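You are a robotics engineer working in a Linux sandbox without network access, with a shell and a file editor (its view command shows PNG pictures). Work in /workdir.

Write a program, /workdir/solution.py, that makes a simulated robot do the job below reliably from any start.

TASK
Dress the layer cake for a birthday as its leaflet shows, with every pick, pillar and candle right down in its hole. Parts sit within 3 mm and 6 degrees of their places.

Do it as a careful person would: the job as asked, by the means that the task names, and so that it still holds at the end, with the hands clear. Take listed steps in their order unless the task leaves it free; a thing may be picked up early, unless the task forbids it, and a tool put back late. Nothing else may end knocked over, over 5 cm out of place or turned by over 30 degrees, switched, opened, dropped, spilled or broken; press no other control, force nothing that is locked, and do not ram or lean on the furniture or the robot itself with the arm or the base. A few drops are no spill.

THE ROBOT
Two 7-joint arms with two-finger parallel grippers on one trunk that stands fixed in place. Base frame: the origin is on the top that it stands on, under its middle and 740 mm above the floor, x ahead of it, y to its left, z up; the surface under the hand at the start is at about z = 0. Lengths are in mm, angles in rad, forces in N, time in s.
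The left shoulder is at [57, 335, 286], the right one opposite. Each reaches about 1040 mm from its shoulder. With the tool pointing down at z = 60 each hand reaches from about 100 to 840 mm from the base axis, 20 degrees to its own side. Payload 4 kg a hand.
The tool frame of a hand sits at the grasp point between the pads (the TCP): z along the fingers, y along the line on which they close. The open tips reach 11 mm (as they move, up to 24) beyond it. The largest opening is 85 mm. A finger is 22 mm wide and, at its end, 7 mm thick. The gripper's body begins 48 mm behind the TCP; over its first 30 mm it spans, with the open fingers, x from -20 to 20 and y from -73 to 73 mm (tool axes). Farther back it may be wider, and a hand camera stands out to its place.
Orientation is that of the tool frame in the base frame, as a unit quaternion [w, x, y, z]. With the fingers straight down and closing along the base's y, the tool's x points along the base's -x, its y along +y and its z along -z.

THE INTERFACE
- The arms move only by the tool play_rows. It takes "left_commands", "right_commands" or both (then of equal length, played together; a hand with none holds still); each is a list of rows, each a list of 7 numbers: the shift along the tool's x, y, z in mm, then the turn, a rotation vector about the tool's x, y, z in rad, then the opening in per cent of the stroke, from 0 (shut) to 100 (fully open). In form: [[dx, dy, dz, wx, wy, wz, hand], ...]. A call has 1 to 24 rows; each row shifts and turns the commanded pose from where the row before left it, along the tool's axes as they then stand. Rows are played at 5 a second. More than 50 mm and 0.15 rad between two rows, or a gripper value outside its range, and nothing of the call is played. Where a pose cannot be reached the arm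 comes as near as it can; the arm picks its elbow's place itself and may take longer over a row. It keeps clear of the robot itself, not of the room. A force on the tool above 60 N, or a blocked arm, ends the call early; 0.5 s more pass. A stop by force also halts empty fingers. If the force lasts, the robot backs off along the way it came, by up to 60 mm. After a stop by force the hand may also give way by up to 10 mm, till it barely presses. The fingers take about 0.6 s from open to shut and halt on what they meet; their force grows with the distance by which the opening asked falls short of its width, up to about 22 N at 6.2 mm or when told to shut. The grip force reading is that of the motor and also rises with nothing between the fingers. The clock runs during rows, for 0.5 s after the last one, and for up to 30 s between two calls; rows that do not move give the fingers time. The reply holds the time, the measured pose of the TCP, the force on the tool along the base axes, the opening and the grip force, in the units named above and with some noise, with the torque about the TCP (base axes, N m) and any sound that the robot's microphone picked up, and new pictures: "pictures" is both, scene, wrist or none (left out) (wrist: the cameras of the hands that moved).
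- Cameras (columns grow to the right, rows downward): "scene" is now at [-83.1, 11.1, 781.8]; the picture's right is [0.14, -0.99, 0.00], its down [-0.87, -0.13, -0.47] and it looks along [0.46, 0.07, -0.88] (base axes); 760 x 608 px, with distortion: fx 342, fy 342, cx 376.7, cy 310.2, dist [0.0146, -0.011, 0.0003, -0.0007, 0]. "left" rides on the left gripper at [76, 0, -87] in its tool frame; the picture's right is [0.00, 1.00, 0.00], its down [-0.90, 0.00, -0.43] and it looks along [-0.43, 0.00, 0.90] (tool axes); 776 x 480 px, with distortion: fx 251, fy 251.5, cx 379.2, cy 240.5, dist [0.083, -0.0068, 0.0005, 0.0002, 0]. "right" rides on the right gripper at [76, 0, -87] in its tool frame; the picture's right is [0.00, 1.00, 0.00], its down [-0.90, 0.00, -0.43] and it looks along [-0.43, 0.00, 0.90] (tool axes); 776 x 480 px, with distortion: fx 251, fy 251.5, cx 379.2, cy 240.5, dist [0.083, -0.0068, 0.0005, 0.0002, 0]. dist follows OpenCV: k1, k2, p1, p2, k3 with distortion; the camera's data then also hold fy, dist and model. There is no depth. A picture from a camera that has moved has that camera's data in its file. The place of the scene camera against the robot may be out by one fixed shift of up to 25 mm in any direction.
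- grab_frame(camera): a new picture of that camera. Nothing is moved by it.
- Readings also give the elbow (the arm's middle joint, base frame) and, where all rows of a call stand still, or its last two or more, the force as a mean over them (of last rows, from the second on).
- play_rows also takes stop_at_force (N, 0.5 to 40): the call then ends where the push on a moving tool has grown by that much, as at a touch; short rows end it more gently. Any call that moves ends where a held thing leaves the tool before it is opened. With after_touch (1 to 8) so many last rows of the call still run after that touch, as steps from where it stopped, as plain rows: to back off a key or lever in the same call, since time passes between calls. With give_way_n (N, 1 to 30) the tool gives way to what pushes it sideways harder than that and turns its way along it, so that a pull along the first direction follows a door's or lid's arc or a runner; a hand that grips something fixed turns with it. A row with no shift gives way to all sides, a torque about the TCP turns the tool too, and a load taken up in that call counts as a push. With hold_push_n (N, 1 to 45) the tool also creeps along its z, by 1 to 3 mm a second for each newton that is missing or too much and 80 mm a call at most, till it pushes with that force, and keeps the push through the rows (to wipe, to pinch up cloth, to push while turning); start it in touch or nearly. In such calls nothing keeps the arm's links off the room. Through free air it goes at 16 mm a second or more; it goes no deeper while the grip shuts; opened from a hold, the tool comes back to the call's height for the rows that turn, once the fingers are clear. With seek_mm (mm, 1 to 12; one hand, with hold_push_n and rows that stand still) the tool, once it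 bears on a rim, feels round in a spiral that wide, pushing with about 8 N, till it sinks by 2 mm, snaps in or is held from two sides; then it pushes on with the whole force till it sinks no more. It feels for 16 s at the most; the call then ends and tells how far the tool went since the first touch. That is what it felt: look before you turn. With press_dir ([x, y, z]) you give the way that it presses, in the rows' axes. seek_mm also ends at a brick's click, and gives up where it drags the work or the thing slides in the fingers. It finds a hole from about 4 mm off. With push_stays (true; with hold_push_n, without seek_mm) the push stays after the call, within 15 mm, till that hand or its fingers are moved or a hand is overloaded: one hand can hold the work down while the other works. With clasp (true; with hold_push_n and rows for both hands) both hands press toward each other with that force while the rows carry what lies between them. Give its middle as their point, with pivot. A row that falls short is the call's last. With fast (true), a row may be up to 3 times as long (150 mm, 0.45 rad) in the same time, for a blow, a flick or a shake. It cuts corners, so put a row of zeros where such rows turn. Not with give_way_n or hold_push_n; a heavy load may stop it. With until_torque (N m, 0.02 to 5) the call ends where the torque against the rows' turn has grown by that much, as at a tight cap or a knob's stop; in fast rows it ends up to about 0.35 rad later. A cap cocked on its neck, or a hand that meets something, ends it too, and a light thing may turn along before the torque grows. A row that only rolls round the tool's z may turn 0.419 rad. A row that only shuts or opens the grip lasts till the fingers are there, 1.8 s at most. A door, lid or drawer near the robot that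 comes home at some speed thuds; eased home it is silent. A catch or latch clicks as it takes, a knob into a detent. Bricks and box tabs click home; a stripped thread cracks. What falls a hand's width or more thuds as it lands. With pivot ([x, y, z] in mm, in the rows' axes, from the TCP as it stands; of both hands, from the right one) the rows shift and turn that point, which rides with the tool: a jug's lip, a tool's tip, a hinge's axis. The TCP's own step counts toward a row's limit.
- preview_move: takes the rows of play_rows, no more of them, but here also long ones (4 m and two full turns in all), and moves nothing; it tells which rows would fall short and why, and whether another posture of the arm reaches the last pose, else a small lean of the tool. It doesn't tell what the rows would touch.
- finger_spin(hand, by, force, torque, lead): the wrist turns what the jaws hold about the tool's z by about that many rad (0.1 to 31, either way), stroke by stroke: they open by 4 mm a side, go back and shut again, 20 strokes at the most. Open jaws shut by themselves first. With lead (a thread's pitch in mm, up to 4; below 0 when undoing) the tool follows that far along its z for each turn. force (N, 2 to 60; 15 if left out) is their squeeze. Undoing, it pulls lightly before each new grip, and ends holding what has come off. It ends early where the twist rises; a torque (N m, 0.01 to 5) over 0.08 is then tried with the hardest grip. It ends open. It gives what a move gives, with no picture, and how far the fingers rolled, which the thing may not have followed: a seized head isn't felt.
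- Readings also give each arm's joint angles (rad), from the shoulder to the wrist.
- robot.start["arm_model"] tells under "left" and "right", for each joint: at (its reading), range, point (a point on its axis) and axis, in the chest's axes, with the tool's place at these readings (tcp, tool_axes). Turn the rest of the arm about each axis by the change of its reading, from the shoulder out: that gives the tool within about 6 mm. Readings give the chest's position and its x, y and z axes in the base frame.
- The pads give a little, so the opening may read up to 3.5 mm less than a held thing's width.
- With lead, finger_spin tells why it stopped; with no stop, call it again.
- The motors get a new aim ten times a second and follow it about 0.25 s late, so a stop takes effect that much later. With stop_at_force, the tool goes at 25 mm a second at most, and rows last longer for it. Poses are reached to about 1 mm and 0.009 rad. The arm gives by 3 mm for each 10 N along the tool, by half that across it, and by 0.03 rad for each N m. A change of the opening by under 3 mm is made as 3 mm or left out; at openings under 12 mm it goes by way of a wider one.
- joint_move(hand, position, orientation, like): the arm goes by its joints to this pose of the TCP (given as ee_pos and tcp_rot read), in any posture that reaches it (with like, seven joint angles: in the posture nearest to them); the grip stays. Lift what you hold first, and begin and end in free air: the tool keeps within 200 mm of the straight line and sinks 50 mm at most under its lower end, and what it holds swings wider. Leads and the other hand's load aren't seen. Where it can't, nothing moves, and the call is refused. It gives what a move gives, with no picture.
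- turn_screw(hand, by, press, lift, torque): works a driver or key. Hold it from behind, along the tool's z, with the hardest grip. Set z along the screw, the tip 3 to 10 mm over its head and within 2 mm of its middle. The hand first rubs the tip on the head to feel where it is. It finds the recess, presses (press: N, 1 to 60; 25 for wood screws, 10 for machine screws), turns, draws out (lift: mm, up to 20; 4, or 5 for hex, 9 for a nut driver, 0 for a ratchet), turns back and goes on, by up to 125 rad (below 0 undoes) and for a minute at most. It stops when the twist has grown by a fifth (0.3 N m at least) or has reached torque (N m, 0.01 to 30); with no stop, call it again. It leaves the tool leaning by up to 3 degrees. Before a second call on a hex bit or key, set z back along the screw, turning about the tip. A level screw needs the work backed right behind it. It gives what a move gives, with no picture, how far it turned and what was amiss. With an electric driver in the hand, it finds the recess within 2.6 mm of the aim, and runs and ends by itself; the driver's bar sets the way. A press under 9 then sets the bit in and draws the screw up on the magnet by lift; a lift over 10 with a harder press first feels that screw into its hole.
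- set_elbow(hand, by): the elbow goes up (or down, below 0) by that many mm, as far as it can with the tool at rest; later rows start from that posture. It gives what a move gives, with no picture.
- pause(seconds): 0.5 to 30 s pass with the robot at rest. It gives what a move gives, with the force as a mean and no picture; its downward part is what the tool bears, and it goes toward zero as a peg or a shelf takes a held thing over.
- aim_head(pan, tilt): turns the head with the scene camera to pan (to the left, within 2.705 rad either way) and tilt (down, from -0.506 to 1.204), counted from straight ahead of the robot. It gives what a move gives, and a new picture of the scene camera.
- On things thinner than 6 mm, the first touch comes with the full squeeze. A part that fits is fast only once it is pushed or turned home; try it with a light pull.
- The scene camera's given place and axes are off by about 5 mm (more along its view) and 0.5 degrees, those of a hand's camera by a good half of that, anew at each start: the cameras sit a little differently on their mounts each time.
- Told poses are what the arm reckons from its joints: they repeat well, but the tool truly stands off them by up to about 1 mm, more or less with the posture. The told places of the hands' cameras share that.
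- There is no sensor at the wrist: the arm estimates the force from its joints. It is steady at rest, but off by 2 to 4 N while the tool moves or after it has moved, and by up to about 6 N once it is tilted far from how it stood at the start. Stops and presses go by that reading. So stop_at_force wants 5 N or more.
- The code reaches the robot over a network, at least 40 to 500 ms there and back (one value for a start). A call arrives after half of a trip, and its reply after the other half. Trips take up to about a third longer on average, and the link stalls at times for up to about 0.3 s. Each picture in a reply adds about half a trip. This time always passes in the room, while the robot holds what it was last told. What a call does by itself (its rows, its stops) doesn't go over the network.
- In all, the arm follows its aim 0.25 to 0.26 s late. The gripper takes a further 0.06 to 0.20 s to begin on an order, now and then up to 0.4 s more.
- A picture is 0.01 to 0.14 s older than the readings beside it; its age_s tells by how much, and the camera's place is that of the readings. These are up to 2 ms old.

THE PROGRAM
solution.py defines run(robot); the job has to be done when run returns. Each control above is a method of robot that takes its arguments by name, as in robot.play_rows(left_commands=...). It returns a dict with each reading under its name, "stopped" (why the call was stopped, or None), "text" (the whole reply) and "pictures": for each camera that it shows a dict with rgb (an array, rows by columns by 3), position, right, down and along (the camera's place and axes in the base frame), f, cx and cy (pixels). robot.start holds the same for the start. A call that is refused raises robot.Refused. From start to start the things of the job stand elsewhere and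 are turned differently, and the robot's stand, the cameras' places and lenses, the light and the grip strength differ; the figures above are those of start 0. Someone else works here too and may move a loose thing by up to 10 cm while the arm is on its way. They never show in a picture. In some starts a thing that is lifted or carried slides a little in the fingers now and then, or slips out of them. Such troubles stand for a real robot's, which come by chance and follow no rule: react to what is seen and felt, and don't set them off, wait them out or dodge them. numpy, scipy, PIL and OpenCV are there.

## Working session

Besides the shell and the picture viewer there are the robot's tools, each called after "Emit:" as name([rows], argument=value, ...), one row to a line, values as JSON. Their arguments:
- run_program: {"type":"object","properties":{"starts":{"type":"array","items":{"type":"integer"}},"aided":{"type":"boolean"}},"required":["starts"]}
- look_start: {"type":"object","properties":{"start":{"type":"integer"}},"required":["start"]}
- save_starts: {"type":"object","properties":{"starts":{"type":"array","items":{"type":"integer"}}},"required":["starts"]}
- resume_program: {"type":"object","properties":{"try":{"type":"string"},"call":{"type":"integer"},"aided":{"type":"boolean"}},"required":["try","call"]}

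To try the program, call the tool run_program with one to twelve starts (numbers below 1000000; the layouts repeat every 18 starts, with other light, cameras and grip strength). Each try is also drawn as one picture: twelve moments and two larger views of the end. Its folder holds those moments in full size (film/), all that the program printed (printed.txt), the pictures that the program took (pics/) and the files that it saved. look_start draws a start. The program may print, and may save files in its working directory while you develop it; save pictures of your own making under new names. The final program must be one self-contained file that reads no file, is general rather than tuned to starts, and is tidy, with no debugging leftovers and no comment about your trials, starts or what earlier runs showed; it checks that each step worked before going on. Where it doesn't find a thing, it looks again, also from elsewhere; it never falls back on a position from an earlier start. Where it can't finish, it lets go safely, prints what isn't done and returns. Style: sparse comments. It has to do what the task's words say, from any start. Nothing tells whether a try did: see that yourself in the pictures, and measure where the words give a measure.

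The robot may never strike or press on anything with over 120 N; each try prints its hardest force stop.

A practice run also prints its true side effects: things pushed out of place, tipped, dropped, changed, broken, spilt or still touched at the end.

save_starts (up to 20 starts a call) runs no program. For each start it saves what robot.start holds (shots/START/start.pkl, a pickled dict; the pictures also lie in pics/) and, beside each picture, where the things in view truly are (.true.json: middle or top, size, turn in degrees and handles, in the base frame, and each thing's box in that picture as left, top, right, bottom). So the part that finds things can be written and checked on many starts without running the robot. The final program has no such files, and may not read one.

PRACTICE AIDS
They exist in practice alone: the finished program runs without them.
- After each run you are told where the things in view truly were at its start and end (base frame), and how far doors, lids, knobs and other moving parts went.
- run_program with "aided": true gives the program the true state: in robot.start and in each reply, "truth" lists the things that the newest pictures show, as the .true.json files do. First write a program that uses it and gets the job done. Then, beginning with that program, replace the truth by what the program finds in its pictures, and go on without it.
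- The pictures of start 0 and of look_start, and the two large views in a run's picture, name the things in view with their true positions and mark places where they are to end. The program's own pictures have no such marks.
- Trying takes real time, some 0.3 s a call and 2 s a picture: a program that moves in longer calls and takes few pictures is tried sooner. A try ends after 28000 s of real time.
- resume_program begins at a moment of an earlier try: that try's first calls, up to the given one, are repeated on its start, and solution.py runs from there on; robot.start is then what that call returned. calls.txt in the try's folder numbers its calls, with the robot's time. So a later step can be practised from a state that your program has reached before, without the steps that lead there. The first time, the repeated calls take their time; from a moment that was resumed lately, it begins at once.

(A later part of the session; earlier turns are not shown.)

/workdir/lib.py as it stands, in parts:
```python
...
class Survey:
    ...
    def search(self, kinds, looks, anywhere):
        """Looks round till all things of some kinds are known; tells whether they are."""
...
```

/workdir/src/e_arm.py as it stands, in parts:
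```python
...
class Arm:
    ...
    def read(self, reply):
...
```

Emit:
run_program(starts=[1000,1001,1002,1003,1004,1005], aided=false)

```text
start 1000: the program ran to its end; ended at 1873 s after 1279 calls; force stops 0; side effects: none; picture: runs/034_start1000/film.png
truly, at the start (base frame, mm): layer cake middle [287.0, 15.0, 39.0], turned -91.0 degrees; cake pillar middle [372.0, 436.0, 11.0], turned 35.0 degrees; cake pillar middle [329.0, 248.0, 50.0], turned -91.0 degrees; cake pillar middle [328.0, 193.0, 50.0], turned -91.0 degrees; honeycomb plate middle [551.0, 305.0, 37.0], turned 97.0 degrees; hexagon cake middle [75.0, -138.0, 18.0], turned -172.0 degrees; candle holder middle [447.0, -108.0, 8.0], turned -145.0 degrees; birthday candle middle [380.0, -182.0, 36.0], turned -106.0 degrees; hexagon cake middle [205.0, -233.0, 18.0], turned -65.0 degrees; candle holder middle [444.0, -239.0, 8.0], turned 83.0 degrees; birthday candle middle [366.0, -231.0, 36.0], turned -106.0 degrees; hexagon cake middle [195.0, -358.0, 18.0], turned 123.0 degrees; candle holder middle [120.0, -224.0, 8.0], turned 136.0 degrees; birthday candle middle [353.0, -279.0, 36.0], turned -106.0 degrees; sugar bee middle [260.0, 352.0, 8.0], turned 85.0 degrees; sugar bee middle [191.0, 275.0, 23.0], turned 71.0 degrees
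truly, at the end (base frame, mm): layer cake middle [287.0, 15.0, 39.0], turned -91.0 degrees; honeycomb plate middle [286.0, 15.0, 157.0], turned 29.0 degrees; hexagon cake middle [306.0, 50.0, 152.0], turned -31.0 degrees; candle holder middle [304.0, -21.0, 169.0], turned 151.0 degrees; birthday candle middle [305.0, -21.0, 203.0], turned -162.0 degrees; hexagon cake middle [245.0, 15.0, 152.0], turned 89.0 degrees; candle holder middle [245.0, 14.0, 169.0], turned 97.0 degrees; birthday candle middle [246.0, 14.0, 203.0], turned -161.0 degrees; hexagon cake middle [305.0, -21.0, 152.0], turned 149.0 degrees; candle holder middle [307.0, 50.0, 169.0], turned 162.0 degrees; birthday candle middle [307.0, 50.0, 203.0], turned -114.0 degrees; sugar bee middle [208.0, 62.0, 75.0], turned 59.0 degrees; sugar bee middle [367.0, -32.0, 75.0], turned -121.0 degrees; sugar bee middle [289.0, 107.0, 75.0], turned -1.0 degrees; sugar bee middle [367.0, 60.0, 75.0], turned 119.0 degrees; sugar bee middle [286.0, -77.0, 75.0], turned 179.0 degrees
Held up: the bee is not where it was.

start 1001: the program ran to its end; ended at 2128 s after 1382 calls; force stops 0; side effects: none; picture: runs/034_start1001/film.png
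truly, at the start (base frame, mm): layer cake middle [335.0, 160.0, 39.0], turned -90.0 degrees; cake pillar middle [357.0, 470.0, 50.0], turned -90.0 degrees; cake pillar middle [357.0, 415.0, 50.0], turned -90.0 degrees; cake pillar middle [392.0, 304.0, 11.0], turned 37.0 degrees; honeycomb plate middle [561.0, 446.0, 37.0], turned 69.0 degrees; hexagon cake middle [125.0, 41.0, 18.0], turned -84.0 degrees; candle holder middle [251.0, -143.0, 8.0], turned -54.0 degrees; birthday candle middle [398.0, -6.0, 36.0], turned -86.0 degrees; hexagon cake middle [354.0, -235.0, 18.0], turned -84.0 degrees; candle holder middle [502.0, 126.0, 8.0], turned 164.0 degrees; birthday candle middle [402.0, -56.0, 36.0], turned -86.0 degrees; hexagon cake middle [115.0, -160.0, 18.0], turned 85.0 degrees; candle holder middle [250.0, -98.0, 8.0], turned 52.0 degrees; birthday candle middle [405.0, -106.0, 36.0], turned -86.0 degrees; sugar bee middle [299.0, 533.0, 8.0], turned -34.0 degrees; sugar bee middle [209.0, 479.0, 8.0], turned -30.0 degrees
truly, at the end (base frame, mm): layer cake middle [335.0, 160.0, 39.0], turned -90.0 degrees; cake pillar middle [381.0, 160.0, 87.0], turned 150.0 degrees; honeycomb plate middle [334.0, 161.0, 157.0], turned 30.0 degrees; hexagon cake middle [355.0, 125.0, 152.0], turned 150.0 degrees; candle holder middle [356.0, 125.0, 169.0], turned 73.0 degrees; birthday candle middle [293.0, 161.0, 203.0], turned -108.0 degrees; hexagon cake middle [292.0, 161.0, 152.0], turned 89.0 degrees; candle holder middle [356.0, 197.0, 169.0], turned -70.0 degrees; birthday candle middle [356.0, 197.0, 203.0], turned -167.0 degrees; hexagon cake middle [355.0, 197.0, 152.0], turned -30.0 degrees; candle holder middle [293.0, 161.0, 169.0], turned 21.0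 degrees; birthday candle middle [356.0, 125.0, 203.0], turned -87.0 degrees; sugar bee middle [256.0, 205.0, 75.0], turned 60.0 degrees; sugar bee middle [335.0, 68.0, 75.0], turned 0.0 degrees; sugar bee middle [414.0, 205.0, 75.0], turned -60.0 degrees; sugar bee middle [334.0, 251.0, 75.0], turned 180.0 degrees
Held up: the bee is not where it was.
Held up: the left arm did not get there: stopped in row 5 (left hand): the force on the tool changed by as much as was asked.
Held up: the left arm did not get there: stopped in row 5 (left hand): the force on the tool changed by as much as was asked.
Held up: the holder has slid in the fingers.

start 1002: the program ran to its end; ended at 2450 s after 1511 calls; force stops 0; side effects: none; picture: runs/034_start1002/film.png
truly, at the start (base frame, mm): layer cake middle [279.0, 88.0, 39.0], turned -135.0 degrees; cake pillar middle [514.0, 292.0, 50.0], turned -135.0 degrees; cake pillar middle [475.0, 253.0, 50.0], turned -135.0 degrees; cake pillar middle [382.0, 197.0, 11.0], turned -107.0 degrees; honeycomb plate middle [643.0, 168.0, 37.0], turned -174.0 degrees; hexagon cake middle [83.0, 145.0, 18.0], turned -116.0 degrees; birthday candle middle [242.0, -154.0, 36.0], turned -165.0 degrees; hexagon cake middle [95.0, -54.0, 18.0], turned -159.0 degrees; candle holder middle [411.0, -18.0, 8.0], turned 17.0 degrees; birthday candle middle [194.0, -167.0, 36.0], turned -165.0 degrees; hexagon cake middle [-110.0, 57.0, 18.0], turned 113.0 degrees; candle holder middle [204.0, -199.0, 8.0], turned -115.0 degrees; birthday candle middle [146.0, -180.0, 36.0], turned -165.0 degrees; sugar bee middle [483.0, 39.0, 8.0], turned 75.0 degrees; sugar bee middle [289.0, 401.0, 6.0], turned -169.0 degrees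; sugar bee middle [538.0, 346.0, 9.0], turned 71.0 degrees
truly, at the end (base frame, mm): layer cake middle [279.0, 88.0, 39.0], turned -135.0 degrees; cake pillar middle [291.0, 133.0, 87.0], turned 40.0 degrees; honeycomb plate middle [280.0, 88.0, 157.0], turned 105.0 degrees; hexagon cake middle [251.0, 117.0, 152.0], turned -135.0 degrees; candle holder middle [251.0, 117.0, 169.0], turned -147.0 degrees; birthday candle middle [320.0, 99.0, 203.0], turned 161.0 degrees; hexagon cake middle [320.0, 99.0, 152.0], turned -135.0 degrees; candle holder middle [269.0, 49.0, 169.0], turned 84.0 degrees; birthday candle middle [270.0, 49.0, 203.0], turned -103.0 degrees; hexagon cake middle [270.0, 48.0, 152.0], turned -15.0 degrees; candle holder middle [320.0, 99.0, 169.0], turned -162.0 degrees; birthday candle middle [251.0, 118.0, 203.0], turned -65.0 degrees; sugar bee middle [215.0, 24.0, 75.0], turned 135.0 degrees; sugar bee middle [368.0, 65.0, 75.0], turned 75.0 degrees; sugar bee middle [256.0, 178.0, 75.0], turned 15.0 degrees; sugar bee middle [191.0, 112.0, 75.0], turned 75.0 degrees
Held up: there is no place to look from.
Held up: the bee had to be pushed free.
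Held up: the bee had to be pushed free.
Held up: the bee had to be pushed free.
Held up: the bee had to be pushed free.
Held up: the bee had to be pushed free.
Held up: the left arm did not get there: stopped in row 20 (left hand): the force on the tool changed by as much as was asked.
Held up: the holder had to be pushed free.

start 1003: the program ran to its end; ended at 2022 s after 1378 calls; force stops 0; side effects: none; picture: runs/034_start1003/film.png
truly, at the start (base frame, mm): layer cake middle [339.0, -11.0, 39.0], turned -90.0 degrees; cake pillar middle [354.0, 375.0, 11.0], turned 95.0 degrees; cake pillar middle [357.0, 215.0, 50.0], turned -90.0 degrees; cake pillar middle [357.0, 160.0, 50.0], turned -90.0 degrees; honeycomb plate middle [460.0, 215.0, 37.0], turned -90.0 degrees; hexagon cake middle [153.0, -135.0, 18.0], turned -118.0 degrees; candle holder middle [463.0, -305.0, 8.0], turned -99.0 degrees; birthday candle middle [368.0, -179.0, 36.0], turned -91.0 degrees; hexagon cake middle [229.0, -328.0, 18.0], turned -62.0 degrees; candle holder middle [357.0, -432.0, 8.0], turned 148.0 degrees; birthday candle middle [368.0, -229.0, 36.0], turned -91.0 degrees; hexagon cake middle [157.0, -421.0, 18.0], turned -4.0 degrees; candle holder middle [400.0, -184.0, 8.0], turned -150.0 degrees; birthday candle middle [367.0, -279.0, 36.0], turned -91.0 degrees; sugar bee middle [528.0, 321.0, 23.0], turned -5.0 degrees; sugar bee middle [423.0, 367.0, 8.0], turned -160.0 degrees
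truly, at the end (base frame, mm): layer cake middle [339.0, -12.0, 39.0], turned -90.0 degrees; cake pillar middle [316.0, -51.0, 87.0], turned -119.0 degrees; honeycomb plate middle [339.0, -11.0, 157.0], turned -89.0 degrees; hexagon cake middle [360.0, 25.0, 152.0], turned 31.0 degrees; candle holder middle [299.0, -12.0, 169.0], turned 102.0 degrees; birthday candle middle [360.0, 25.0, 203.0], turned -142.0 degrees; hexagon cake middle [299.0, -12.0, 152.0], turned 90.0 degrees; candle holder middle [359.0, 25.0, 169.0], turned -39.0 degrees; birthday candle middle [298.0, -12.0, 203.0], turned -108.0 degrees; hexagon cake middle [361.0, -47.0, 152.0], turned -30.0 degrees; candle holder middle [361.0, -47.0, 169.0], turned -76.0 degrees; birthday candle middle [361.0, -47.0, 203.0], turned -108.0 degrees; sugar bee middle [339.0, 81.0, 75.0], turned 0.0 degrees; sugar bee middle [260.0, 34.0, 75.0], turned -120.0 degrees; sugar bee middle [418.0, -57.0, 75.0], turned -120.0 degrees; sugar bee middle [259.0, -58.0, 75.0], turned 120.0 degrees
Held up: the left arm did not get there: stopped in row 7 (left hand): the force on the tool changed by as much as was asked.
Held up: the bee had to be pushed free.
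Held up: the bee had to be pushed free.
Held up: the bee had to be pushed free.

start 1004: the program ran to its end; ended at 2253 s after 1459 calls; force stops 0; side effects: none; picture: runs/034_start1004/film.png
truly, at the start (base frame, mm): layer cake middle [335.0, -40.0, 39.0], turned -90.0 degrees; cake pillar middle [423.0, 361.0, 11.0], turned 161.0 degrees; cake pillar middle [355.0, 219.0, 50.0], turned -88.0 degrees; cake pillar middle [337.0, 117.0, 11.0], turned -80.0 degrees; honeycomb plate middle [475.0, 207.0, 37.0], turned -89.0 degrees; hexagon cake middle [142.0, -183.0, 18.0], turned 116.0 degrees; candle holder middle [435.0, -301.0, 8.0], turned -10.0 degrees; birthday candle middle [375.0, -246.0, 36.0], turned -93.0 degrees; hexagon cake middle [256.0, -319.0, 18.0], turned -90.0 degrees; candle holder middle [416.0, -406.0, 8.0], turned 5.0 degrees; birthday candle middle [372.0, -296.0, 36.0], turned -93.0 degrees; hexagon cake middle [266.0, -420.0, 18.0], turned -93.0 degrees; candle holder middle [165.0, -301.0, 8.0], turned 132.0 degrees; birthday candle middle [369.0, -346.0, 36.0], turned -93.0 degrees; sugar bee middle [344.0, 356.0, 8.0], turned 70.0 degrees; sugar bee middle [178.0, -11.0, 6.0], turned -169.0 degrees
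truly, at the end (base frame, mm): layer cake middle [335.0, -40.0, 39.0], turned -90.0 degrees; cake pillar middle [381.0, -40.0, 87.0], turned 102.0 degrees; cake pillar middle [312.0, -80.0, 87.0], turned -150.0 degrees; honeycomb plate middle [335.0, -41.0, 157.0], turned -90.0 degrees; hexagon cake middle [354.0, -5.0, 152.0], turned 30.0 degrees; candle holder middle [294.0, -41.0, 169.0], turned -110.0 degrees; birthday candle middle [354.0, -5.0, 203.0], turned -115.0 degrees; hexagon cake middle [356.0, -76.0, 152.0], turned -150.0 degrees; candle holder middle [354.0, -5.0, 169.0], turned -160.0 degrees; birthday candle middle [293.0, -40.0, 203.0], turned -154.0 degrees; hexagon cake middle [294.0, -41.0, 152.0], turned -30.0 degrees; candle holder middle [356.0, -77.0, 169.0], turned 8.0 degrees; birthday candle middle [356.0, -77.0, 203.0], turned 39.0 degrees; sugar bee middle [415.0, 6.0, 75.0], turned 120.0 degrees; sugar bee middle [256.0, -86.0, 75.0], turned 120.0 degrees; sugar bee middle [335.0, -133.0, 75.0], turned 180.0 degrees
Held up: the left arm did not get there: stopped in row 14 (left hand): the force on the tool changed by as much as was asked.
Held up: the fingers missed the bee.
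Held up: the bee had to be pushed free.
Held up: the left arm did not get there: stopped in row 6 (left hand): the held thing left the tool.
Held up: the holder has to be gripped anew.

start 1005: the program ran to its end; ended at 2657 s after 1582 calls; force stops 0; side effects: none; picture: runs/034_start1005/film.png
truly, at the start (base frame, mm): layer cake middle [335.0, 110.0, 39.0], turned -90.0 degrees; cake pillar middle [286.0, 423.0, 11.0], turned -156.0 degrees; cake pillar middle [269.0, 341.0, 50.0], turned -82.0 degrees; cake pillar middle [474.0, 289.0, 11.0], turned -7.0 degrees; honeycomb plate middle [557.0, 436.0, 37.0], turned 88.0 degrees; hexagon cake middle [226.0, -76.0, 18.0], turned -72.0 degrees; candle holder middle [499.0, -181.0, 8.0], turned -89.0 degrees; birthday candle middle [369.0, -61.0, 36.0], turned -95.0 degrees; hexagon cake middle [217.0, -176.0, 18.0], turned -157.0 degrees; candle holder middle [396.0, -49.0, 8.0], turned 158.0 degrees; birthday candle middle [365.0, -111.0, 36.0], turned -95.0 degrees; hexagon cake middle [285.0, -270.0, 18.0], turned -58.0 degrees; candle holder middle [399.0, -253.0, 8.0], turned -48.0 degrees; birthday candle middle [361.0, -161.0, 36.0], turned -95.0 degrees; sugar bee middle [423.0, 302.0, 8.0], turned 90.0 degrees; sugar bee middle [464.0, 138.0, 8.0], turned 171.0 degrees
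truly, at the end (base frame, mm): layer cake middle [335.0, 110.0, 39.0], turned -90.0 degrees; honeycomb plate middle [335.0, 109.0, 157.0], turned 30.0 degrees; hexagon cake middle [357.0, 143.0, 152.0], turned 91.0 degrees; candle holder middle [356.0, 73.0, 169.0], turned -53.0 degrees; birthday candle middle [295.0, 110.0, 203.0], turned -106.0 degrees; hexagon cake middle [294.0, 109.0, 152.0], turned 90.0 degrees; candle holder middle [357.0, 143.0, 169.0], turned -66.0 degrees; birthday candle middle [355.0, 73.0, 203.0], turned -68.0 degrees; hexagon cake middle [356.0, 73.0, 152.0], turned 90.0 degrees; candle holder middle [295.0, 110.0, 169.0], turned 177.0 degrees; birthday candle middle [357.0, 143.0, 203.0], turned -112.0 degrees; sugar bee middle [335.0, 18.0, 75.0], turned -180.0 degrees; sugar bee middle [334.0, 202.0, 75.0], turned -180.0 degrees; sugar bee middle [414.0, 65.0, 75.0], turned -119.0 degrees; sugar bee middle [255.0, 64.0, 75.0], turned 120.0 degrees; sugar bee middle [414.0, 156.0, 75.0], turned 120.0 degrees
Held up: the other hand can't get at the bee.
Held up: the other hand can't get at the bee.
Held up: the bee has to be gripped anew.
Held up: the bee is not where it was.
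Held up: the bee had to be pushed free.
Held up: the fingers missed the bee.
Held up: the bee had to be pushed free.
Held up: the bee had to be pushed free.
Held up: the bee is not where it was.
Held up: the bee is not where it was.
Held up: the hexagon cake has left the fingers.
Held up: the holder had to be pushed free.
```

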